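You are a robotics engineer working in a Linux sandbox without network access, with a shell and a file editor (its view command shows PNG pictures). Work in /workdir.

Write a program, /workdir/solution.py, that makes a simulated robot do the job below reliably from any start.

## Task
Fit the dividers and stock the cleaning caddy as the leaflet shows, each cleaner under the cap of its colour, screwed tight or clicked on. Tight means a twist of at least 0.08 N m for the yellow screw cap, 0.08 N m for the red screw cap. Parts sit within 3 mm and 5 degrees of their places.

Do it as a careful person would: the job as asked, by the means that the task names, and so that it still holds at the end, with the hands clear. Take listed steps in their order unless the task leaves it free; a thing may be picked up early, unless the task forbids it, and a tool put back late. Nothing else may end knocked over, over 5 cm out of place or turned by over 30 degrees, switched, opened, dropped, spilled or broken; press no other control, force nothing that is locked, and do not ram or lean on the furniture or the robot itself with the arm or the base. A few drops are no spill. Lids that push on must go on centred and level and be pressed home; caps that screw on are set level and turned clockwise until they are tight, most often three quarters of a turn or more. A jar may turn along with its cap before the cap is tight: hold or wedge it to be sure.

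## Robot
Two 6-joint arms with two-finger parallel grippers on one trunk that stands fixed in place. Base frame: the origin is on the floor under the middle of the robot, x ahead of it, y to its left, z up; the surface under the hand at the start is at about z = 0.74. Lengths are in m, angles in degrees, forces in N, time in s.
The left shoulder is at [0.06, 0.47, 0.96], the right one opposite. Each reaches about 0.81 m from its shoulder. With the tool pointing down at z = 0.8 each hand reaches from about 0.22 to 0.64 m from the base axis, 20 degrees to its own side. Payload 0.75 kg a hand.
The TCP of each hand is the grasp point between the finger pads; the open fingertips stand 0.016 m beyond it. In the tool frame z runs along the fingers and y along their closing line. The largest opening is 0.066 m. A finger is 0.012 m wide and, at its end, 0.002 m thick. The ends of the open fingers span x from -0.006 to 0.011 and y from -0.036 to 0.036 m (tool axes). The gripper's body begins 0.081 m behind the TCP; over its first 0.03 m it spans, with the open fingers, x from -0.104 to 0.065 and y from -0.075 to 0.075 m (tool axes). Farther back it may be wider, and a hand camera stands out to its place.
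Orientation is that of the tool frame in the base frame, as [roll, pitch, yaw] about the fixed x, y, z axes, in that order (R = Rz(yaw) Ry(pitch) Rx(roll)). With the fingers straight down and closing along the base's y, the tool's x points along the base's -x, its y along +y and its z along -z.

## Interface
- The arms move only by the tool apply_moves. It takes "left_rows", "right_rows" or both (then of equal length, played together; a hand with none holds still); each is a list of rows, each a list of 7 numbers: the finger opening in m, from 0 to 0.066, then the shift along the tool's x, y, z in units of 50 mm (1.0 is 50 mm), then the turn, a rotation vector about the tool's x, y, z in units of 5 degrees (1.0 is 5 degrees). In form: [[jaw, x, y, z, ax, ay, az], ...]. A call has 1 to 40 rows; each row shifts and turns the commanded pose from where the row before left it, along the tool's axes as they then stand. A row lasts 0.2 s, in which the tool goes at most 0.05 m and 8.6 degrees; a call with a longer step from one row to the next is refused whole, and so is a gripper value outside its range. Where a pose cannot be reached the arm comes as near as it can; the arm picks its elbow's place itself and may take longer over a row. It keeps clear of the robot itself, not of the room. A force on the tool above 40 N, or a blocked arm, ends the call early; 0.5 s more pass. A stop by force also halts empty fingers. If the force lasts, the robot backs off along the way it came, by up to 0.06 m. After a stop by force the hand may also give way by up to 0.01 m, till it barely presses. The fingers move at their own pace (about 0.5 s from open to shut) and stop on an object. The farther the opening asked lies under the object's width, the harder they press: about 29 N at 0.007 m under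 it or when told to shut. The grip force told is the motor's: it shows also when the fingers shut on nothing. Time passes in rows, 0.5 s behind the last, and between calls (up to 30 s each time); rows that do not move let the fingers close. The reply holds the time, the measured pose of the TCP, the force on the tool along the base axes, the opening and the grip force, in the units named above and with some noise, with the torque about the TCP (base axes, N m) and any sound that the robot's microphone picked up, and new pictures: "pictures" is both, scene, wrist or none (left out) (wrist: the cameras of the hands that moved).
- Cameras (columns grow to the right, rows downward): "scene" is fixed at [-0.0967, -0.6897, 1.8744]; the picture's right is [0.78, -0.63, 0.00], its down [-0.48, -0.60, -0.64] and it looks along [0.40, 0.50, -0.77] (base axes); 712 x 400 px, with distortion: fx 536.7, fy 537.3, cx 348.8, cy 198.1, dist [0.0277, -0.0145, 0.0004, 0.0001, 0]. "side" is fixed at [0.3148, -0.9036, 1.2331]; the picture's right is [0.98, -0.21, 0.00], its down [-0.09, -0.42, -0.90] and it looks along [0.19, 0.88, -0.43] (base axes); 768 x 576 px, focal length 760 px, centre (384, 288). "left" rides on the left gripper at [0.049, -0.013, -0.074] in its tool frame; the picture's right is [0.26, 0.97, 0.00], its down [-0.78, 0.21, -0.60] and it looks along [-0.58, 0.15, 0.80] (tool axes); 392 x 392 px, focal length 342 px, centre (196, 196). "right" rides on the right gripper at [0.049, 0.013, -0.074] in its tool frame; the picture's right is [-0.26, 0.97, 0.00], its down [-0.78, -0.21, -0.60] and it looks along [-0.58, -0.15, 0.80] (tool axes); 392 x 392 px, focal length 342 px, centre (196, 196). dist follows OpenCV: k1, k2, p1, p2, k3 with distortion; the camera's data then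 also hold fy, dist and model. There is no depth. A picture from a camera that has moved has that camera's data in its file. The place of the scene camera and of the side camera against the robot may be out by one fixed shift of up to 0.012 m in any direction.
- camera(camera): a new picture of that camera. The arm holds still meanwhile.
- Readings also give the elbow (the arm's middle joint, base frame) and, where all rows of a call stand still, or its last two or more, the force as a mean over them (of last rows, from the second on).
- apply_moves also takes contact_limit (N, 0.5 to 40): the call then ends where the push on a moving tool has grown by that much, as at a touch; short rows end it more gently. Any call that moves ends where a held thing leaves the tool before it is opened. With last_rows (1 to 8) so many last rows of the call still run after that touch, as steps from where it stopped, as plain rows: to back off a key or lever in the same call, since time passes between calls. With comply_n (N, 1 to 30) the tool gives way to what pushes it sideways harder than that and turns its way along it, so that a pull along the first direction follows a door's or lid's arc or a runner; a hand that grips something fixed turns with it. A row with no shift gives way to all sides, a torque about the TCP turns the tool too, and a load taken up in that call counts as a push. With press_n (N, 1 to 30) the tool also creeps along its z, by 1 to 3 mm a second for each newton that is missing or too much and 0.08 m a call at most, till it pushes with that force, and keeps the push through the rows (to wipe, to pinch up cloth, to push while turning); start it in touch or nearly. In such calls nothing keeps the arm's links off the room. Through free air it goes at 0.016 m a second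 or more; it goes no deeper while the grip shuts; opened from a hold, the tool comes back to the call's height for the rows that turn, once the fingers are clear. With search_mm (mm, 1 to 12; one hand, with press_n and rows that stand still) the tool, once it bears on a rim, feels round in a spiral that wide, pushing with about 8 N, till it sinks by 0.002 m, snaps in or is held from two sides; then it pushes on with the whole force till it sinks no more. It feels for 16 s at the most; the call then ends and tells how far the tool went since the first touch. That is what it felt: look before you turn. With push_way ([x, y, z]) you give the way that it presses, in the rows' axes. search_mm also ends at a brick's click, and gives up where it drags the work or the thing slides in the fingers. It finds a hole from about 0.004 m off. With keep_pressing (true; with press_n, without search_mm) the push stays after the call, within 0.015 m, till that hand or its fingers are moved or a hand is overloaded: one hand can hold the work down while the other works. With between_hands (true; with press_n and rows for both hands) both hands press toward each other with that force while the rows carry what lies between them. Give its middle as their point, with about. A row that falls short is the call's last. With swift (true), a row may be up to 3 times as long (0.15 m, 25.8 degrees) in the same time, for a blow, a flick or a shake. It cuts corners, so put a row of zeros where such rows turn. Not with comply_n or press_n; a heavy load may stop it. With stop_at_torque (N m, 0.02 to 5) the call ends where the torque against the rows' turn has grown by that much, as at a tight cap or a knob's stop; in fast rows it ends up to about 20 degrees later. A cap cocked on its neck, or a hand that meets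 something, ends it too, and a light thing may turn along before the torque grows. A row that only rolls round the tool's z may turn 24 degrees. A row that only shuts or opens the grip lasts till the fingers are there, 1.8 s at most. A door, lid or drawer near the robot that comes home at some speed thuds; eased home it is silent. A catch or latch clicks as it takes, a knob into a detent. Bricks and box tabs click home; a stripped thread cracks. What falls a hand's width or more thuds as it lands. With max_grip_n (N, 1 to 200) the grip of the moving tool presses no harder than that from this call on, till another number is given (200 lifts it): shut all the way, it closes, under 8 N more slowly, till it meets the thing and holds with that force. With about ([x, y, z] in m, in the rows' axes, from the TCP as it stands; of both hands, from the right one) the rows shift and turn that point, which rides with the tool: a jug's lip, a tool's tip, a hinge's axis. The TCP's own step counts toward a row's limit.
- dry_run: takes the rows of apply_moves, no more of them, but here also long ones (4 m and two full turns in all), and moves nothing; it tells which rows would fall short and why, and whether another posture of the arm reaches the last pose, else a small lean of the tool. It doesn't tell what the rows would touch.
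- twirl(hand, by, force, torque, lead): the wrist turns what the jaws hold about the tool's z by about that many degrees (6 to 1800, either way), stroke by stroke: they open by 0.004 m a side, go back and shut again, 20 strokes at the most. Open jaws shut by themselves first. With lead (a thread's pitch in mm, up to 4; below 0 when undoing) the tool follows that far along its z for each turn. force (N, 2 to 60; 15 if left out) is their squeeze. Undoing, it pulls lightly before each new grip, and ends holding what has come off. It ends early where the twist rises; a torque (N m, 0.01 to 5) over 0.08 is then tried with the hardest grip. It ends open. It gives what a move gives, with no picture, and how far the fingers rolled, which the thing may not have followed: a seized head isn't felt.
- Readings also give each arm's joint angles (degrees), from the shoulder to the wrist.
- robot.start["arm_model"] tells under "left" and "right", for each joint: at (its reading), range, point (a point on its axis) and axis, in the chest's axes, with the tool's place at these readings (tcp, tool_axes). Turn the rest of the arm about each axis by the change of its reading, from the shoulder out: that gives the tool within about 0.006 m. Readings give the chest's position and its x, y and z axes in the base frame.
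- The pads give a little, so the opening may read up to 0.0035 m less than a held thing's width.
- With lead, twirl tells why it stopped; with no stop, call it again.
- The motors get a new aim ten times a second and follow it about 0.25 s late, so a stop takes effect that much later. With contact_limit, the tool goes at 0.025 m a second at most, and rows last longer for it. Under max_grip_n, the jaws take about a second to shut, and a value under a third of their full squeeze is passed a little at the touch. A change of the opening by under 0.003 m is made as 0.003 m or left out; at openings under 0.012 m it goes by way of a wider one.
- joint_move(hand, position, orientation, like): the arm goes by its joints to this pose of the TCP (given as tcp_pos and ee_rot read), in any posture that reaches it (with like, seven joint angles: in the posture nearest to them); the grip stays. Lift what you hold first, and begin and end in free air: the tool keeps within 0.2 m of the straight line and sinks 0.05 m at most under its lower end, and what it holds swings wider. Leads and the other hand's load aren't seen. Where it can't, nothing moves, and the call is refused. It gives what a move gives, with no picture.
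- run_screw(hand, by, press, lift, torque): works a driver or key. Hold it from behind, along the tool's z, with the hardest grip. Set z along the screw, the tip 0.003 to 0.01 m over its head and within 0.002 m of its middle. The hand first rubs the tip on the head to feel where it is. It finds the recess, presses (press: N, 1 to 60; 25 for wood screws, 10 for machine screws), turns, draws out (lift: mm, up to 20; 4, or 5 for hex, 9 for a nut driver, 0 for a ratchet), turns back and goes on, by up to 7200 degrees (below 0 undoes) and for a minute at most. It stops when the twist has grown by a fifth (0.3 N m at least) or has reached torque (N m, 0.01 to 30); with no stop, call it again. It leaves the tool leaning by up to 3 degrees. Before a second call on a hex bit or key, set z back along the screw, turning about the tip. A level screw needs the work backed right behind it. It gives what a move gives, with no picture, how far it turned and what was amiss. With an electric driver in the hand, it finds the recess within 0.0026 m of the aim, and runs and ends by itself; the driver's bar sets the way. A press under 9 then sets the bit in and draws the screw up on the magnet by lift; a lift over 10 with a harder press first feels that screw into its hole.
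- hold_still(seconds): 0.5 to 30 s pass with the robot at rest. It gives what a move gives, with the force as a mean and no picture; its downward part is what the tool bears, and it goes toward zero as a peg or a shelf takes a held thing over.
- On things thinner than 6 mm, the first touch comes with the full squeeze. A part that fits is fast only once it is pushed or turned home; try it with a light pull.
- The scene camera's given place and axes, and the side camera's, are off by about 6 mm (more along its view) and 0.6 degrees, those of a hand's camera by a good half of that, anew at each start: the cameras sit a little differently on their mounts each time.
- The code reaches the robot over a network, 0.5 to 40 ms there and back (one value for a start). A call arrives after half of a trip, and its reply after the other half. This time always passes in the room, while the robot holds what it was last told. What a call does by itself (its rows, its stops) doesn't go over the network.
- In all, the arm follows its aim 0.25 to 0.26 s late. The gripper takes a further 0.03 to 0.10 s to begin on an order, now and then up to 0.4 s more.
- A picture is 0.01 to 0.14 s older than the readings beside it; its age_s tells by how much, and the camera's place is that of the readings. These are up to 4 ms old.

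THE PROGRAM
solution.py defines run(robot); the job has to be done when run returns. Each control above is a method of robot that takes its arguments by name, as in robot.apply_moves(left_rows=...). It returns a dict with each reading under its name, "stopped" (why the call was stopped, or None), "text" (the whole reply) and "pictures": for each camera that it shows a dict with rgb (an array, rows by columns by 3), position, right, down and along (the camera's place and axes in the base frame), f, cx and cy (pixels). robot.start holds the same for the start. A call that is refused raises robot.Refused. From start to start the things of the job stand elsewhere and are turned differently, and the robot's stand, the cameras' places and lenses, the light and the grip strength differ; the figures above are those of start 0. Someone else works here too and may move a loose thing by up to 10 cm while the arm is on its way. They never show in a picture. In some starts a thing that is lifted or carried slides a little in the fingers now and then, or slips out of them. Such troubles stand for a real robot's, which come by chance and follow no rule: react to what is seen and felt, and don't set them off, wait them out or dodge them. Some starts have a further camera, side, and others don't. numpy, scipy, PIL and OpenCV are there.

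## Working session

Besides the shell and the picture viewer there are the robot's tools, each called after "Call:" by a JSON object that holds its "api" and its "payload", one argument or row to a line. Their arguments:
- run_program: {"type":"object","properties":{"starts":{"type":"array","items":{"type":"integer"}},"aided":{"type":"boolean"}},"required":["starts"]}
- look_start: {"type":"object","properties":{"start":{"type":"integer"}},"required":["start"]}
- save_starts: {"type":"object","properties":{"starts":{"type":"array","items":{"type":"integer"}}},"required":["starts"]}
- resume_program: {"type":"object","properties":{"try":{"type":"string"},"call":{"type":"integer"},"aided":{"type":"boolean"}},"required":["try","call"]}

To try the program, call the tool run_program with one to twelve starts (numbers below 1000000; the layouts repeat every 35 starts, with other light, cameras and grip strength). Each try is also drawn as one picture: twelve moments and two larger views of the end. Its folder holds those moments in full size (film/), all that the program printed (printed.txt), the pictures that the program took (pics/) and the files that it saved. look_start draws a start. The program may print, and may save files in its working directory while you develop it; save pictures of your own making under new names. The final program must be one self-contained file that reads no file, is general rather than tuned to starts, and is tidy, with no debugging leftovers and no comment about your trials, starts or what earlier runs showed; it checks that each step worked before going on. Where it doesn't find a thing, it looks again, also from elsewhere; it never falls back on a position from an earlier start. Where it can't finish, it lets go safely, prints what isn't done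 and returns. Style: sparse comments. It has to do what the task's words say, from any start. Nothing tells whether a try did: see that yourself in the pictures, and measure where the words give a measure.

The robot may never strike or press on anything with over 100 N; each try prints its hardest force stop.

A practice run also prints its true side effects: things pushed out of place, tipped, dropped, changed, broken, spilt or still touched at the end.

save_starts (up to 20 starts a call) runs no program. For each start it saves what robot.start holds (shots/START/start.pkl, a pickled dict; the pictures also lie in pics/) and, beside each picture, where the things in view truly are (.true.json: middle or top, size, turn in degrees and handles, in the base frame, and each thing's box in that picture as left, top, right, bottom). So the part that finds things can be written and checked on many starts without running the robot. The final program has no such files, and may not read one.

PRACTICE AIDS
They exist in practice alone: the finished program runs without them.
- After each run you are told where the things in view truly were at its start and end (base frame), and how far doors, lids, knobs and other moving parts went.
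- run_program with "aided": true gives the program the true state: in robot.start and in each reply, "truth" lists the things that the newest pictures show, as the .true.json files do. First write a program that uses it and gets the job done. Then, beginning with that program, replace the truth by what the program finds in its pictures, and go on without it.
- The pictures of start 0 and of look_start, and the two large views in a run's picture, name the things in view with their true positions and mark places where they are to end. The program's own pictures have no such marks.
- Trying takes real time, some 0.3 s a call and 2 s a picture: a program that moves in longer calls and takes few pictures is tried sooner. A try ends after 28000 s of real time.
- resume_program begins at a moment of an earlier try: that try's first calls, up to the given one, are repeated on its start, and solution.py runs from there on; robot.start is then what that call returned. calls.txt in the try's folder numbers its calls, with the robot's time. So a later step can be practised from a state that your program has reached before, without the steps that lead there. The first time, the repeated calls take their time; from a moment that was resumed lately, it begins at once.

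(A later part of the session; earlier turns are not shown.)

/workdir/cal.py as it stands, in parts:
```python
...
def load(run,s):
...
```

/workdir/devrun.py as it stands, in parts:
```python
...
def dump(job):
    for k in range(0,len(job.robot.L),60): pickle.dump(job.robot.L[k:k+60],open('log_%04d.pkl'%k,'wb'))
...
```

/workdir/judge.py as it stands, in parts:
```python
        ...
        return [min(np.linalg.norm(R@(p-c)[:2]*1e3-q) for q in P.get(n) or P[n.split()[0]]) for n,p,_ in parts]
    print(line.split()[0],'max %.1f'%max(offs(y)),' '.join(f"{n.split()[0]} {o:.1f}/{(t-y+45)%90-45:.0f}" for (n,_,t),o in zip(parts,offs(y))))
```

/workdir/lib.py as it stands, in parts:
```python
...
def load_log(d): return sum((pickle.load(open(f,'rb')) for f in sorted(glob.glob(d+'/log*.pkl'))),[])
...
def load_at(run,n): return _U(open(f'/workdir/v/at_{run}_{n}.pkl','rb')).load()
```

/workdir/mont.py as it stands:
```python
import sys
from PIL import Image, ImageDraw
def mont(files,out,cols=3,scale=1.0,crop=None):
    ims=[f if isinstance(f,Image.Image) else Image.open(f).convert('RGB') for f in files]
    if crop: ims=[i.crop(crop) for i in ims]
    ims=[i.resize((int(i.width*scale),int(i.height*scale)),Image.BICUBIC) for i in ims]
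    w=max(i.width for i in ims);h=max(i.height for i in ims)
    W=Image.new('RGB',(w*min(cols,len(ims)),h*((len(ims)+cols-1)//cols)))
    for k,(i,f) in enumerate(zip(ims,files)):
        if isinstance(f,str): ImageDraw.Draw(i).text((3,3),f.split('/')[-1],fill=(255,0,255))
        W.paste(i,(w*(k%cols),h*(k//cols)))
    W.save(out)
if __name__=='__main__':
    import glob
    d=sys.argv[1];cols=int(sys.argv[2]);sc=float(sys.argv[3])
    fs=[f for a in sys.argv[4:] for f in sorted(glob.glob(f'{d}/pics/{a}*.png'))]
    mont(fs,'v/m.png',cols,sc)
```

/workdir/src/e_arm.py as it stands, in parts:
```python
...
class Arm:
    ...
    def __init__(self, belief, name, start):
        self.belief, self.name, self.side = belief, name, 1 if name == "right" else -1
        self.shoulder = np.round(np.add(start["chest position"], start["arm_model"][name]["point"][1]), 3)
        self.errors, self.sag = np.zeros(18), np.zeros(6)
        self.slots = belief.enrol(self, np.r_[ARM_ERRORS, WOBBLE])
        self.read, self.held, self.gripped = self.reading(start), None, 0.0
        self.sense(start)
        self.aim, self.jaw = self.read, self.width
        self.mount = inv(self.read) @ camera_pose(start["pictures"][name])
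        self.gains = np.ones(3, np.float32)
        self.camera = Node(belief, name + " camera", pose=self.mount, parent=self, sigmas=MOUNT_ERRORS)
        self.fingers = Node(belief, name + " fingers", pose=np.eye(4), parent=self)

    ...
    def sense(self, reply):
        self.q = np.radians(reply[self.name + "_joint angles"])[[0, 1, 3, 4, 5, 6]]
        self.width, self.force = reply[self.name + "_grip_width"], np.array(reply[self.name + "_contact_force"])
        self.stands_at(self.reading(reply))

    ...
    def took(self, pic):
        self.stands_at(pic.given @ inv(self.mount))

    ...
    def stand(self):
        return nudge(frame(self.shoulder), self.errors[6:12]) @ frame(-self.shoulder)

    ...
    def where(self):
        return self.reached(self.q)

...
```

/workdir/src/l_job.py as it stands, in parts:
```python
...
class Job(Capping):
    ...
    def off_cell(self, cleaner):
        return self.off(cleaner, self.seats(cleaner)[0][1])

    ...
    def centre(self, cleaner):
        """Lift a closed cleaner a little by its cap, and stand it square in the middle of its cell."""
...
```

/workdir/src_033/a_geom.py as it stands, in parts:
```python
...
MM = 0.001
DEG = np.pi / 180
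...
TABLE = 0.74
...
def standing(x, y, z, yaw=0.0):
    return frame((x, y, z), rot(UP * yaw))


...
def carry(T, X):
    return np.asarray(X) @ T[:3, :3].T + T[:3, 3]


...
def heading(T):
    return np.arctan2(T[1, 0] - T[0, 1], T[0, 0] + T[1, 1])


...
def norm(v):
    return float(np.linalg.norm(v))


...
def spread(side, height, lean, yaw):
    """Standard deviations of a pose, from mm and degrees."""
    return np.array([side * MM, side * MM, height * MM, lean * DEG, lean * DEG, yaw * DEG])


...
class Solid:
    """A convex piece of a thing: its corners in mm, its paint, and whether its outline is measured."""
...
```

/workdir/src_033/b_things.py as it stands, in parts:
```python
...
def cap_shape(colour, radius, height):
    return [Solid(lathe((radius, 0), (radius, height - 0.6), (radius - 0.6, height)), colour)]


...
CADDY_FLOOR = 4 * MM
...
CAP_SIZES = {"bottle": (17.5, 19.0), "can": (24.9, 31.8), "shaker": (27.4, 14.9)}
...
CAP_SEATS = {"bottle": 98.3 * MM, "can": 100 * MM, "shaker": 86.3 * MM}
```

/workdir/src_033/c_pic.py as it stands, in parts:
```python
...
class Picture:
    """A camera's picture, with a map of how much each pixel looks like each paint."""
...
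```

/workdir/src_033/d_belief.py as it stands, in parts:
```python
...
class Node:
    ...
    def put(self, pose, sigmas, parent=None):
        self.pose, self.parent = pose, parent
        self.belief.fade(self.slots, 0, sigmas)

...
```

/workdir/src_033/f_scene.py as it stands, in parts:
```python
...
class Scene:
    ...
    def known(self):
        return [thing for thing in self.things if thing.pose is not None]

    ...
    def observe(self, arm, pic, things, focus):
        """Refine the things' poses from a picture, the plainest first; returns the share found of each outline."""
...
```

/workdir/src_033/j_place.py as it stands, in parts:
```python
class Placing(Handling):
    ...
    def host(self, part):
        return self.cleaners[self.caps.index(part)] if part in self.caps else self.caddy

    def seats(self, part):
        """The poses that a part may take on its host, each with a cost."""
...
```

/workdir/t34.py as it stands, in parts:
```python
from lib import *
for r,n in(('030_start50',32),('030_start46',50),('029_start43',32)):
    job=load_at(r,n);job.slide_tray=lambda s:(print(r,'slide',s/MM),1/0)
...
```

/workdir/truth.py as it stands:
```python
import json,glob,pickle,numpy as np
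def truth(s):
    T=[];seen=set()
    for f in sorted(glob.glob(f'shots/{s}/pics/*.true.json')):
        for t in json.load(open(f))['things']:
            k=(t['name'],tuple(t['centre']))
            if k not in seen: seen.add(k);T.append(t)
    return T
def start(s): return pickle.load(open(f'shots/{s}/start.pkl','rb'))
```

```bash
cd /workdir && cat /tmp/bash_jobs.1000/a4747549dc06/std*; cat > t36.py <<'E'
# accuracy of the final inspection, from saved states
from lib import *
import io,contextlib
RUNS={'029_start43':858,'030_start46':715,'030_start50':1296,'031_start47':752,'031_start55':613,'032_start48':827}
if not os.path.exists('v/insp.pkl'):
    D={}
    for r,n in RUNS.items(): D[r]=load_log('runs/'+r)[n:]
    pickle.dump(D,open('v/insp.pkl','wb'))
D=pickle.load(open('v/insp.pkl','rb'))
def true_offs(job,L):
    T=L[0][2]['truth'];c=[t for t in T if 'caddy' in t['name']][0];F=standing(*c['centre'][:2],TABLE,c['yaw']*DEG)
    return np.array([(np.array([t['centre'] for t in T if t['name']==th.name][0])-carry(F,job.seats(th)[0][1][:3,3]))[:2]/MM for th in job.cleaners])
def trial(prep,show=False):
    E=[]
    for r,n in RUNS.items():
        job=load_at(r,n);L=D[r];prep(job)
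        for name,kw,rep in L[:8]:
            if name!='camera':
                for arm in job.arms: arm.sense(rep)
                continue
            arm=getattr(job,kw['camera']);pic=Picture(rep['pictures'][arm.name],arm.gains);arm.took(pic)
            with contextlib.redirect_stdout(io.StringIO()): sh=job.observe(arm,pic,job.known(),[job.caddy,*job.caps])
        est=np.array([(th.centre()-carry(job.caddy.where(),job.seats(th)[0][1][:3,3]+th.middle))[:2]/MM for th in job.cleaners]);tru=true_offs(job,L);E.append(est-tru)
        foot=np.array([job.off_cell(th)[:2]/MM for th in job.cleaners])
        if show: print(r,'err',(est-tru).round(1).tolist(),'foot-centre max %.1f'%np.abs(foot-est).max(),'caddy tilt',job.caddy.where()[:2,2]/DEG,'z %.1f'%((job.caddy.where()[2,3]-TABLE)/MM),'yaw %.2f'%(heading(job.caddy.where())/DEG))
    E=np.array(E);print(prep.__name__,'rms',np.sqrt((E**2).mean((0,1))),'max %.1f'%np.linalg.norm(E,axis=2).max(),'common',np.sqrt((E.mean(1)**2).mean(0)),'bias',E.mean(0).round(1).tolist())
def asis(job): pass
def upright(job):
    for th in job.cleaners: job.stand(th,CADDY_FLOOR,spread(2,0.3,0.02,2))
def fresh(job):
    upright(job);job.stand(job.caddy,TABLE,spread(3,0.2,0.02,2))
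    for cap in job.caps: cap.put(standing(0,0,CAP_SEATS[job.host(cap).kind]),spread(0.15,0.4,0.1,0),job.host(cap))
    for d in job.dividers: d.put(d.seat,spread(0.4,0.3,0.4,0.2),job.caddy)
if __name__=='__main__':
    for f in(asis,upright,fresh): trial(f,True)
E
OMP_NUM_THREADS=1 python3 t36.py
```

```text
real	12m8.531s
user	18m11.094s
sys	0m3.697s
-rw-r--r-- 1 agent agent 353480 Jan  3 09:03 v/at_029_start43_32.pkl
-rw-r--r-- 1 agent agent 358369 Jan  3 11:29 v/at_029_start43_858.pkl
-rw-r--r-- 1 agent agent 369452 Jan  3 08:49 v/at_030_start46_175.pkl
-rw-r--r-- 1 agent agent 369452 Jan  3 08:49 v/at_030_start46_178.pkl
-rw-r--r-- 1 agent agent 369452 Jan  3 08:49 v/at_030_start46_179.pkl
-rw-r--r-- 1 agent agent 372057 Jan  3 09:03 v/at_030_start46_50.pkl
-rw-r--r-- 1 agent agent 372939 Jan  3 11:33 v/at_030_start46_715.pkl
-rw-r--r-- 1 agent agent 376844 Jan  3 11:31 v/at_030_start50_1296.pkl
-rw-r--r-- 1 agent agent 373312 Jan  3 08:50 v/at_030_start50_142.pkl
-rw-r--r-- 1 agent agent 373367 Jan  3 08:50 v/at_030_start50_146.pkl
-rw-r--r-- 1 agent agent 373367 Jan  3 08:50 v/at_030_start50_154.pkl
-rw-r--r-- 1 agent agent 372010 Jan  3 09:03 v/at_030_start50_32.pkl
-rw-r--r-- 1 agent agent 375048 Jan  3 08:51 v/at_030_start50_492.pkl
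-rw-r--r-- 1 agent agent 375157 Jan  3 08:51 v/at_030_start50_530.pkl
-rw-r--r-- 1 agent agent 373302 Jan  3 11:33 v/at_031_start47_160.pkl
-rw-r--r-- 1 agent agent 373624 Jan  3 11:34 v/at_031_start47_211.pkl
-rw-r--r-- 1 agent agent 373679 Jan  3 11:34 v/at_031_start47_213.pkl
-rw-r--r-- 1 agent agent 376899 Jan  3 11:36 v/at_031_start47_752.pkl
-rw-r--r-- 1 agent agent 376789 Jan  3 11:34 v/at_031_start55_613.pkl
-rw-r--r-- 1 agent agent 376814 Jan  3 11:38 v/at_032_start48_827.pkl
029_start43 err [[-0.4, 0.1], [-0.5, 0.4], [0.5, 1.0], [0.0, -0.3], [0.6, 0.4], [1.3, 1.2]] foot-centre max 0.2 caddy tilt [ -0.16  -0.23] z -0.2 yaw -91.03
030_start46 err [[0.5, -0.5], [-0.8, 0.0], [-1.2, 0.9], [0.5, 0.7], [-0.3, 1.1], [-0.2, 1.6]] foot-centre max 0.4 caddy tilt [  0.07  -0.28] z -0.1 yaw -94.57
030_start50 err [[0.3, -0.0], [-0.4, 0.3], [-1.4, 0.7], [0.9, -0.5], [0.5, 0.8], [-0.1, 1.1]] foot-centre max 0.7 caddy tilt [ -0.69   0.34] z 0.1 yaw -93.27
031_start47 err [[-0.5, -0.3], [-1.4, -0.3], [-1.1, 0.3], [0.2, -1.0], [0.0, -0.3], [-0.3, -0.2]] foot-centre max 0.7 caddy tilt [  0.01  -0.12] z -0.1 yaw -90.15
031_start55 err [[0.2, -0.9], [-0.6, -1.7], [0.0, -1.0], [1.4, -0.3], [0.7, -0.2], [0.7, -0.1]] foot-centre max 0.7 caddy tilt [ -0.22  -0.01] z -1.0 yaw -89.99
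032_start48 err [[0.1, -0.7], [-0.1, 0.1], [-0.9, 0.5], [0.5, -0.5], [-0.4, 0.1], [0.0, 0.6]] foot-centre max 0.5 caddy tilt [ -0.02  -0.26] z -0.4 yaw -91.03
asis rms [  0.68   0.71] max 1.8 common [  0.30   0.47] bias [[0.0, -0.4], [-0.6, -0.2], [-0.7, 0.4], [0.6, -0.3], [0.2, 0.3], [0.2, 0.7]]
029_start43 err [[-0.4, 0.1], [-0.6, 0.4], [0.4, 0.9], [0.0, -0.2], [0.5, 0.3], [1.3, 1.2]] foot-centre max 0.0 caddy tilt [ -0.16  -0.22] z -0.2 yaw -91.02
030_start46 err [[0.4, -0.4], [-1.1, -0.2], [-1.0, 0.9], [0.6, 0.7], [-0.3, 1.1], [-0.1, 1.6]] foot-centre max 0.0 caddy tilt [  0.07  -0.28] z -0.1 yaw -94.59
030_start50 err [[0.4, 0.0], [-0.9, 0.4], [-1.4, 0.7], [1.0, -0.5], [0.6, 0.7], [-0.0, 0.9]] foot-centre max 0.0 caddy tilt [ -0.70   0.34] z 0.1 yaw -93.29
031_start47 err [[-0.6, -0.0], [-1.2, -0.6], [-1.0, 0.3], [0.2, -1.1], [-0.0, -0.5], [-0.4, -0.4]] foot-centre max 0.0 caddy tilt [  0.01  -0.12] z -0.1 yaw -90.16
031_start55 err [[0.1, -0.8], [-0.4, -0.9], [0.1, -0.2], [1.4, -0.2], [0.7, -0.0], [0.9, 0.2]] foot-centre max 0.0 caddy tilt [ -0.23  -0.00] z -1.0 yaw -90.01
032_start48 err [[0.1, -0.6], [-0.1, 0.1], [-0.5, 0.9], [0.4, -0.4], [-0.4, 0.1], [0.1, 0.6]] foot-centre max 0.0 caddy tilt [ -0.04  -0.25] z -0.4 yaw -91.05
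upright rms [  0.68   0.65] max 1.8 common [  0.31   0.40] bias [[0.0, -0.3], [-0.7, -0.1], [-0.6, 0.6], [0.6, -0.3], [0.2, 0.3], [0.3, 0.7]]
029_start43 err [[-0.4, -0.2], [-0.2, 0.5], [0.5, 0.8], [0.1, -0.4], [0.7, 0.2], [1.4, 1.1]] foot-centre max 0.0 caddy tilt [ -0.00  -0.00] z 0.0 yaw -91.02
030_start46 err [[0.7, -0.6], [-0.6, 0.2], [-0.7, 0.8], [0.9, 0.6], [-0.1, 1.1], [0.2, 1.5]] foot-centre max 0.0 caddy tilt [ -0.00  -0.00] z 0.0 yaw -94.59
030_start50 err [[0.3, -0.0], [-0.7, 0.6], [-1.4, 0.6], [0.8, -0.3], [0.4, 0.8], [-0.1, 1.1]] foot-centre max 0.0 caddy tilt [ -0.01   0.00] z 0.1 yaw -93.27
031_start47 err [[-0.5, -0.3], [-1.0, -0.6], [-0.6, -0.2], [0.4, -0.9], [-0.2, -0.6], [-0.1, -0.6]] foot-centre max 0.0 caddy tilt [ -0.00  -0.00] z 0.0 yaw -90.21
031_start55 err [[0.1, -0.8], [-0.3, -0.5], [0.2, -0.2], [1.2, -0.1], [0.7, 0.2], [0.9, 0.4]] foot-centre max 0.0 caddy tilt [ -0.00  -0.00] z -0.0 yaw -89.99
032_start48 err [[0.3, -0.9], [0.2, -0.2], [-0.4, 0.4], [0.7, -0.6], [-0.2, -0.2], [0.3, 0.4]] foot-centre max 0.0 caddy tilt [ -0.00  -0.00] z 0.0 yaw -91.03
fresh rms [  0.62   0.63] max 1.8 common [  0.29   0.41] bias [[0.1, -0.5], [-0.4, 0.0], [-0.4, 0.4], [0.7, -0.3], [0.2, 0.2], [0.4, 0.7]]
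```

```bash
cd /workdir && cat > t37.py <<'E'
from t36 import *
import lib
for t in D['031_start47'][0][2]['truth']: print(t['name'],t['size'],t['foot_top_z'])
def caps(dr,dh=0):
    def f(job):
        fresh(job)
        for cap in job.caps: r,h=CAP_SIZES[job.host(cap).kind];cap.solids=cap_shape(cap.paint,r+dr,h+dh)
    f.__name__=f'caps {dr} {dh}';return f
def caddy(sx,sy):
    def f(job):
        fresh(job);job.caddy.solids=[Solid(s.verts/MM*(sx,sy,1),s.paint,s.traced) for s in job.caddy.solids]
    f.__name__=f'caddy {sx} {sy}';return f
def bodies(k):
    def f(job):
        fresh(job)
        for c in job.cleaners: c.solids=[Solid(s.verts/MM*(k,k,1),s.paint,s.traced) for s in c.solids]
    f.__name__=f'bodies {k}';return f
for f in(caps(0.2),caps(0,-0.7),caddy(1.005,1.005),bodies(1.008)): trial(f)
E
OMP_NUM_THREADS=1 python3 t37.py
```

```text
cleaning caddy [0.234, 0.139, 0.062] [0.74, 0.802]
long divider [0.202, 0.003, 0.056] [0.744, 0.8]
short divider [0.131, 0.003, 0.056] [0.744, 0.8]
short divider [0.131, 0.003, 0.056] [0.744, 0.8]
yellow bottle [0.054, 0.054, 0.112] [0.744, 0.856]
blue can [0.05, 0.05, 0.126] [0.744, 0.87]
orange can [0.05, 0.05, 0.126] [0.744, 0.87]
green shaker [0.054, 0.054, 0.096] [0.744, 0.84]
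purple shaker [0.054, 0.054, 0.096] [0.744, 0.84]
red bottle [0.054, 0.054, 0.112] [0.744, 0.856]
yellow screw cap [0.036, 0.036, 0.019] [0.842, 0.861]
blue spray cap [0.05, 0.05, 0.032] [0.844, 0.876]
orange spray cap [0.05, 0.05, 0.032] [0.844, 0.876]
green shaker lid [0.055, 0.055, 0.015] [0.83, 0.845]
purple shaker lid [0.055, 0.055, 0.015] [0.83, 0.845]
red screw cap [0.036, 0.036, 0.019] [0.842, 0.861]
caps 0.2 0 rms [  0.65   0.60] max 1.8 common [  0.43   0.45] bias [[0.4, -0.6], [-0.1, -0.2], [-0.0, -0.1], [0.8, -0.4], [0.3, -0.1], [0.5, 0.2]]
caps 0 -0.7 rms [  0.61   0.61] max 1.8 common [  0.29   0.38] bias [[0.0, -0.5], [-0.4, -0.0], [-0.4, 0.3], [0.7, -0.3], [0.2, 0.2], [0.4, 0.6]]
caddy 1.005 1.005 rms [  0.56   0.50] max 1.5 common [  0.27   0.34] bias [[0.1, -0.2], [-0.4, 0.1], [-0.3, 0.2], [0.5, 0.0], [0.0, 0.3], [0.2, 0.5]]
bodies 1.008 rms [  0.61   0.63] max 1.8 common [  0.34   0.44] bias [[0.2, -0.5], [-0.3, -0.1], [-0.3, 0.2], [0.7, -0.3], [0.2, 0.1], [0.5, 0.5]]
```

```bash
cd /workdir && ls && wc -l src/*
```

```text
__pycache__
at.py
build.py
cal.py
calposes.pkl
cams.py
dev.py
devrun.py
dims.json
dry.py
ed.py
final_033.py
g.sh
judge.py
kin.py
lib.py
lint.py
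models0.py
mont.py
ov.py
p1.py
pics
pv.py
quiet.txt
rec.py
runs
s.sh
shadow.py
shots
solution.py
src
src_020
src_026
src_027
src_028
src_029
src_030
src_031
src_032
src_033
start0
t1.py
t10.py
t11.py
t12.py
t13.py
t14.py
t15.py
t16.py
t17.py
t18.py
t19.py
t2.py
t20.py
t21.py
t22.py
t23.py
t24.py
t25.py
t26.py
t27.py
t28.py
t29.py
t3.py
t30.py
t31.py
t32.py
t33.py
t34.py
t35.py
t36.py
t37.py
t4.py
t5.py
t6.py
t7.py
t8.py
t9.py
top.py
truth.py
v
views.py
x1.py
x2.py
x3.py
x4.py
   124 src/a_geom.py
    81 src/b_things.py
   239 src/c_pic.py
   106 src/d_belief.py
   151 src/e_arm.py
   291 src/f_scene.py
   275 src/g_body.py
   117 src/h_search.py
   178 src/i_handle.py
   129 src/j_place.py
   137 src/k_caps.py
   307 src/l_job.py
  2135 total
```

```bash
cd /workdir && cat src/l_job.py src/b_things.py
```

```text
BENCH = standing(0.3, 0.03, TABLE, -np.pi / 2)
ATTEMPTS = 6


class Job(Capping):
    """The leaflet's steps, each checked and tried again if need be."""

    tray_place = None

    def hand_for(self, thing):
        return self.left if thing in self.caps + self.dividers else self.right

    def at_bench(self, slack):
        off = gap(self.caddy.where(), BENCH)
        return self.caddy.parent is None and norm(off[:2]) < 0.012 * slack and abs(off[5]) < 6 * DEG * slack

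    def fetch_caddy(self, caddy):
        """Bring the caddy to where both hands reach it upright, its label to the front."""
        arm, eye = self.right, self.left
        for _ in range(4):
            if self.at_bench(1):
                return
            if arm.held is None:
                turn = wrap(heading(BENCH) - heading(caddy.where()))
                places = [(200 * f, standing(*BENCH[:3, 3] + (0.05 * f, -0.1 * f, 0), heading(BENCH) - f * turn))
                          for f in (0, 0.3, 0.6, 1)]
                grip, caddy.seat = self.choose(arm, caddy, places, 0.03, 0.03)
                self.travel(eye, self.home(eye))
                self.pick(arm, caddy, grip, 0.03)
            place, routes = caddy.seat, []
            for x, y, lift in product((0.34, 0.38, 0.3), (-0.04, -0.09, 0.02), (0.03, 0.05)):
                vias = [standing(x, y, TABLE + lift, heading(T)) for T in (caddy.where(), place)]
                path = self.route(arm, [self.holding(arm, T) for T in vias + [raised(place, lift)]], STEADY)
                if path:
                    routes.append((min(0.01, *(self.clearance(arm, arm.reached(q)) for q in path)), path))
            if not routes:
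                raise Trouble("the caddy has no way to go")
            print('   caddy room',max(r[0] for r in routes))  # dbg
            self.follow({arm: max(routes, key=lambda route: route[0])[1]})
            if eye.held is None:
                self.post(arm, caddy, caddy.centre(), [self.holding(arm, place), arm.where()])
            self.look(eye, [caddy])
            self.move(arm, self.holding(arm, raised(place, 0.008)), pace=SLOW)
            self.look(eye, [caddy])
            self.move(arm, self.holding(arm, place), pace=0.005, free=False)
            self.let_go(arm, None)
            self.stand(caddy, TABLE, spread(3, 0.2, 0.1, 2))
            self.watch(caddy)
        raise Trouble("the caddy is not at the work place")

    def slide_tray(self, shift):
        """Slide the tray of dividers and caps, with the fingers astride its nearest divider."""
        arm, handle, load = self.left, self.dividers[2], self.loose(self.dividers + self.caps)
        grip, _ = self.choose(arm, handle, [], 0.03, 0.03)
        tool = frame(shift + 0.006 * shift / norm(shift)) @ self.reach_for(arm, handle, grip)
        arm.jaw = 0.012
        self.move(arm, self.leaned(arm, tool, tool[:3, 3]), pace=0.005, free=False)
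        self.rack.pose = frame(shift) @ self.rack.pose
        for thing in load:
            thing.doubted = True
            if thing in self.dividers:
                thing.put(frame(shift) @ thing.pose, spread(6, 1, 2, 4))
        self.jaws(arm, 0.026)
        self.back_off(arm, 0.05)
        for thing in load:
            if thing.doubted:
                self.seek(arm, thing)

    def bring_in_reach(self, divider):
        """Draw the tray nearer if a slanted grip would jam a divider in its clips; slide it back for the last."""
        arm, last = self.left, self.dividers[2]
        upright = [grip.tool for grip in self.grips(arm, divider) if abs(grip.tool[2, 1]) < 10 * DEG]
        for _ in range(3):
            T, beyond = divider.where(), 0
            away = T[:3, 1] * (1, 1, 0) * np.sign((T[:3, 3] - arm.shoulder) @ T[:3, 1])
            while beyond < 0.1 and all(arm.joints(frame(-beyond * away) @ T @ G, 3 * DEG) is None for G in upright):
                beyond += 0.003
            drawn = (self.tray_place - last.centre()) @ away
            if divider is not last and beyond > 0.01:
                self.slide_tray(-(0.7 * beyond + 0.008) * away)
            elif divider is last and drawn > 0.035:
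                self.slide_tray((drawn - 0.02) * away)
            else:
                return

    def lead_in(self, divider):
        """Dip one end into its guide, clear of the wall, and slide it up to the wall so that the other end clears."""
        end, seat = np.sign(inv(divider.pose)[0, 3]) or 1, self.caddy.where() @ divider.seat
        poses = [frame((end * along, 0, height), about(1, end * dip / divider.half[0]))
                 for height, along, dip in MM * np.array([(72, -3.5, 6), (58, -3.5, 6), (58, 2, 6), (47, 2.5, 3)])]
        return [self.holding(self.left, seat @ pose) for pose in poses]

    def fit_divider(self, divider):
        arm = self.left
        if divider.origin is None:
            self.bring_in_reach(divider)
        if not self.seated(divider):
            self.take(arm, divider, 0.04, 0.078)
            self.bring(arm, 0.078)
            self.line_up(arm, 0.072, 1.8 * MM)
            for height, way in ((0.042, self.lead_in(divider)), (0.022, ()), (0.004, ())):
                self.move(arm, *way, self.over(arm, height), pace=0.004, free=False)
                self.caddy.loosen(spread(2 if way else 1, 0, 0, 0.7))
                divider.slide(0.25)
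                self.watch(divider)
                print('   off',self.off(divider,divider.seat)/U)  # dbg
                off = self.off(divider, divider.seat)
                if off[2] > height + 0.01 or norm(off[3:5]) > 3.5 * DEG:
                    raise Trouble(f"the {divider.name} does not go down")
            self.let_go(arm, self.caddy)
            divider.put(divider.seat, spread(1, 2.5, 1.2, 0.7), self.caddy)
            self.watch(divider)
            print('   END off',self.off(divider,divider.seat)/U)  # dbg
            if not self.seated(divider):
                raise Trouble(f"the {divider.name} is not down in its place")
        divider.put(divider.seat, spread(0.4, 0.3, 0.4, 0.2), self.caddy)
        divider.fast = True

    def seated(self, divider):
        """Its ends are hidden by the walls, which also hold them: what counts is its height and its face."""
        if divider.seat is None or divider.parent in self.arms:
            return False
        off = gap(np.eye(4), inv(self.caddy.where() @ divider.seat) @ divider.where())
        return abs(off[0]) < 0.012 and abs(off[1]) < 4.5 * MM and off[2] < 4 * MM and norm(off[3:]) < 5 * DEG

    def off_cell(self, cleaner):
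        return self.off(cleaner, self.seats(cleaner)[0][1])

    def in_cell(self, cleaner):
        off = self.off_cell(cleaner)
        return cleaner.parent not in self.arms and norm(off[:2]) < 0.015 and off[2] < 0.01

    def centred(self, cleaner, within=1.9 * MM):
        off = self.off_cell(cleaner)
        print('   END off',cleaner.name,off/U)  # dbg
        return self.in_cell(cleaner) and norm(off[:2]) < within and abs(off[5]) < within / MM * 1.5 * DEG

    def stock(self, cleaner):
        arm = self.right
        if not self.in_cell(cleaner):
            self.take(arm, cleaner, 0.03, 0.075)
            self.bring(arm, 0.075)
            self.watch(cleaner)
            self.bring(arm, 0.075)
            self.line_up(arm, 0.073, 3 * MM)
            for height, pace in ((0.04, 0.005), (0.007, SLOW)):
                self.move(arm, self.over(arm, height), pace=pace, free=False)
                self.caddy.loosen(spread(1, 0, 0, 0.5))
                print('   in',self.off(cleaner,cleaner.seat)/U)  # dbg
                if self.off(cleaner, cleaner.seat)[2] > height + 0.01:
                    raise Trouble(f"the {cleaner.name} does not go down")
            self.set_down(arm)
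        self.centred(cleaner)  # dbg
        if not self.in_cell(cleaner):
            raise Trouble(f"the {cleaner.name} is not in its cell")
        cleaner.hand_to(self.caddy)

    def centre(self, cleaner):
        """Lift a closed cleaner a little by its cap, and stand it square in the middle of its cell."""
        tries, lead = 0, np.zeros(3)
        while not self.centred(cleaner, (1.8 + 0.08 * tries) * MM):
            if tries == 4:
                raise Trouble(f"the {cleaner.name} is not in the middle of its cell")
            if tries:  # aim off by a part of the last miss
                miss = self.off_cell(cleaner)[:3] @ self.caddy.where()[:3, :3] * (1, 1, 0)
                lead -= np.clip(0.4 * miss, -1.5 * MM, 1.5 * MM)
            self.take(self.left, cleaner, 0.007, 0.007)
            cleaner.seat = frame(lead) @ cleaner.seat
            self.bring(self.left, 0.007)
            self.set_down(self.left)
            tries += 1

    def inspect(self, caddy):
        """Measure the stocked caddy from four sides, and put right what the fingers have nudged."""
        closed = [cleaner for cleaner, cap in zip(self.cleaners, self.caps) if cap.fast]
        for _ in range(4):
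            caddy.loosen(spread(1.5, 0, 0, 1))
            for cleaner in closed:
                cleaner.loosen(spread(2, 0, 0, 2))
            found = set()
            for arm, turn in product(self.arms, (35, -35)):
                target = carry(caddy.where(), (0.03 * arm.side, 0, 0.08))
                self.travel(arm, self.vantage(arm, target, self.bearing(arm, target) + turn * DEG, -10 * DEG, 0.27))
                found |= {thing for thing, share in self.look(arm, [caddy, *self.caps]).items() if share > GOOD_FIT}
            for thing in [caddy] + [self.cap_on(cleaner) for cleaner in closed]:
                if thing not in found:
                    raise Trouble(f"the {thing.name} is not seen where it should be")
            astray = [cleaner for cleaner in closed if not self.centred(cleaner, 2.1 * MM)]
            if not astray:
                return
            for cleaner in astray:
                self.centre(cleaner)
        raise Trouble("not every cleaner stays in the middle of its cell")

    def after_slip(self, arm):
        """An open cleaner may still hang by its neck; any other load is taken to stand below the fingers."""
        thing = arm.held
        if thing in self.cleaners and not self.cap_on(thing) and arm.width > 5 * MM:
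            slid = thing.height - 0.007 - carry(inv(thing.pose), TIP)[2]
            thing.pose, arm.gripped = thing.pose @ frame(-slid * UP), arm.width
            thing.slide(1)
            if thing.where()[2, 3] > TABLE + TRAY + 0.012:
                return
        print(f"the {thing.name} slipped out")
        arm.held = None
        thing.hand_to(None)
        self.stand(thing, TABLE if thing is self.caddy else TABLE + TRAY, spread(10, 2, 0.2, 10))

    def come_clear(self):
        """Let go of what has slipped or was missed, and raise both hands."""
        for arm in self.arms:
            if arm.slipped():
                self.after_slip(arm)
        for arm in self.arms:
            if arm.held is None:
                self.jaws(arm, arm.width + 0.011)
            self.back_off(arm, 0.03 if arm.where()[2, 3] > 0.88 else 0.06)
            if arm.held is None:
                self.jaws(arm, OPEN)

    def recover(self, thing, afresh):
        """Find the thing and its host again; afresh, a held thing is first put back for a new grip."""
        self.come_clear()
        for arm in self.arms if afresh else ():
            if arm.held:
                self.put_back(arm)
            self.belief.fade(arm.slots[:12], 1, ARM_ERRORS / 3)
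        for lost in dict.fromkeys([self.caddy, self.host(thing), thing]):
            if not any(lost.rides_on(arm) for arm in self.arms) and not (lost.parent and self.cap_on(lost)):
                self.seek(self.hand_for(lost), lost)
        if thing is not self.caddy and not self.at_bench(4) and not any(map(self.in_cell, self.cleaners)):
            if self.right.held in self.cleaners:
                self.put_back(self.right)
            self.fetch_caddy(self.caddy)

    def attempt(self, step, thing):
        self.sides, self.failed = [], []
        for k in range(ATTEMPTS):
            try:
                if k:
                    self.recover(thing, afresh=k % 3 == 0)
                step(thing)
                return True
            except (Trouble, np.linalg.LinAlgError) as trouble:
                print(f"trouble: {trouble}")
                tr(self,thing.name.split()[0])  # dbg
        return False

    def prepare(self, _):
        self.survey()
        for thing in self.things:
            if thing.pose is None:
                self.seek(self.hand_for(thing), thing)
        self.find_label()
        self.tray_place = self.dividers[2].centre()

    def steps(self):
        """What to do, with what, how it is called, and whether the later steps depend on it."""
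        yield self.prepare, self.caddy, "find the things", True
        yield self.fetch_caddy, self.caddy, "bring the caddy to the work place", True
        for divider in self.dividers:
            yield self.fit_divider, divider, f"fit the {divider.name}", True
        for cleaner in self.cleaners:
            yield self.stock, cleaner, f"stock the {cleaner.name}", True
        for cleaner, cap in zip(self.cleaners, self.caps):
            yield self.screw_on if cap.kind == "screw cap" else self.click_on, cap, f"close the {cleaner.name}", False
            if cap.fast:
                yield self.centre, cleaner, f"centre the {cleaner.name}", False
        yield self.inspect, self.caddy, "check the stocked caddy", False

    def empty_hands(self):
        self.come_clear()
        for arm in self.arms:
            try:
                if arm.held:
                    self.put_back(arm)
            except Trouble:
                down = [arm.jaw, *(arm.where()[:3, :3].T @ -UP * 0.1).tolist(), 0, 0, 0]
                self.call("apply_moves", **{arm.name + "_rows": [down] * 40}, contact_limit=15)
                arm.aim = arm.read
                self.release(arm, None)
                self.back_off(arm, 0.08)

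    def work(self):
        """Go through the steps and take the hands away; returns what is left undone."""
        undone, stuck = [], False
        for step, thing, name, needed in self.steps():
            if stuck:
                undone.append(name)
            elif not self.attempt(step, thing):
                undone.append(name)
                try:
                    self.empty_hands()
                    stuck = needed
                except Trouble:
                    stuck = True
        for arm in self.arms:
            try:
                self.travel(arm, self.home(arm))
            except Trouble:
                undone.append(f"take the {arm.name} hand away")
        return undone


def run(robot):
    undone = Job(robot).work()
    print("not done: " + "; ".join(undone) if undone else "the caddy is stocked")
def caddy_shape():
    solids = [Solid(block((-102, 102), (-67, 67), (0, 4)), "white", traced=False),
              Solid(block((-44, 44), (-69.2, -68.9), (15.5, 48.4)), "teal")]
    for s in (1, -1):
        solids += [Solid(block((-104.2, 104.2), (s * 66.3, s * 68.9), (0, 62.3)), "white"),
                   Solid(block((s * 101.6, s * 104.2), (-68.9, 68.9), (0, 62.3)), "white"),
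                   Solid(block((s * 104.2, s * 116.4), (-39.4, 39.4), (58.5, 62)), "white"),
                   Solid(block((s * 96, s * 102), (-4.5, 4.5), (4, 57)), "white", traced=False)]
        for xs in ((-39, -30), (30, 39)):
            solids.append(Solid(block(xs, (s * 60.7, s * 67), (4, 57)), "white", traced=False))
    return solids


def long_shape():
    teeth = ((-100.8, -36.8), (-32.2, 32.2), (36.8, 100.8))
    return [Solid(block((-100.8, 100.8), (-1.5, 1.5), (0, 27.5)), "teal")] + [
        Solid(block(xs, (-1.5, 1.5), (26, 55.9)), "teal") for xs in teeth]


def short_shape():
    return [Solid(block((-65.4, 65.4), (-1.5, 1.5), (28.3, 55.9)), "teal")] + [
        Solid(block((s * 2.3, s * 65.4), (-1.5, 1.5), (0, 30)), "teal") for s in (1, -1)]


def rack_shape(clips):
    return [Solid(solid.verts / MM + (0, y, 0), "teal") for divider, y in clips.items() for solid in divider.solids]


def tray_shape():
    """The rim of the tray that holds the dividers and the caps, about its middle clip."""
    return ([Solid(block((s * 117, s * 125), (-68, 230), (0, 13)), "none") for s in (1, -1)]
            + [Solid(block((-125, 125), ys, (0, 13)), "none") for ys in ((-68, -60), (222, 230))])


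def bottle_shape(colour):
    body = [rounded(24.6, 2.2, 0), rounded(26.6, 4.2, 2), rounded(26.6, 4.2, 83.8), rounded(23, 1, 87.4)]
    return [Solid(np.vstack(body), colour), Solid(lathe((25, 87.4), (11.7, 101)), colour),
            Solid(lathe((11.7, 101), (11.7, 110.6)), colour), Solid(lathe((10.7, 110.6), (10.7, 110.8)), "metal")]


def can_shape(colour):
    return [Solid(lathe((24.7, 0), (24.7, 101.4), (23.7, 102.4)), colour),
            Solid(lathe((21.2, 102.4), (10.9, 115.4)), "metal"), Solid(lathe((5.2, 115.4), (5.2, 125)), "metal")]


def shaker_shape(colour):
    return [Solid(lathe((26.7, 0), (26.7, 84.1), (25.7, 85.1)), colour),
            Solid(lathe((23.3, 85.1), (23.3, 94), (22.3, 95)), "metal")]


def cap_shape(colour, radius, height):
    return [Solid(lathe((radius, 0), (radius, height - 0.6), (radius - 0.6, height)), colour)]


@lru_cache(maxsize=None)
def finger_shapes(jaw, traced):
    y = jaw / MM / 2
    tips = [Solid(block((-1.35, 8.28), (s * y, s * (y + 2.63)), (14.9,))
                  + block((-22.7, 20.5), (s * (y + 5.8), s * (y + 28.1)), (-45,)), "dark", traced) for s in (1, -1)]
    return tips + [Solid(block((-25, 25), (s * (y + 5), s * (y + 36)), (-45, -66)), "dark", False) for s in (1, -1)]


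GRIPPER = [Solid(block(*spans), "dark", False) for spans in (
    ((-25, 25), (-75, 75), (-115, -78)), ((25, 68), (-25, 25), (-102, -80)),
    ((-115, -25), (-22, 22), (-160, -100)), ((-30, 30), (-35, 35), (-230, -115)))]
ROBOT_STAND = Solid(block((-300, 190), (-700, 700), (600, 823)), "none", False)
KEEP_OUT = Solid(block((-300, 190), (-700, 700), (600, 845)), "none", False)

# the leaflet's plan, seen from the label: colour, kind, column and row, in the order of its steps
STOCK = (("yellow", "bottle", -1, 1), ("blue", "can", 0, 1), ("orange", "can", 1, 1),
         ("green", "shaker", -1, -1), ("purple", "shaker", 0, -1), ("red", "bottle", 1, -1))
CELL = (69 * MM, 34 * MM)
CADDY_FLOOR = 4 * MM
CADDY_RIM = 62 * MM
TRAY = 4 * MM
CLIPS = (-40, 0, 40)
CLEANER_SHAPES = {"bottle": bottle_shape, "can": can_shape, "shaker": shaker_shape}
CAP_SIZES = {"bottle": (17.5, 19.0), "can": (24.9, 31.8), "shaker": (27.4, 14.9)}
# how high a cap's foot stands on its cleaner when it is laid on, and when it is fast
CAP_RESTS = {"bottle": 104 * MM, "can": 101 * MM, "shaker": 87.3 * MM}
CAP_SEATS = {"bottle": 98.3 * MM, "can": 100 * MM, "shaker": 86.3 * MM}
```

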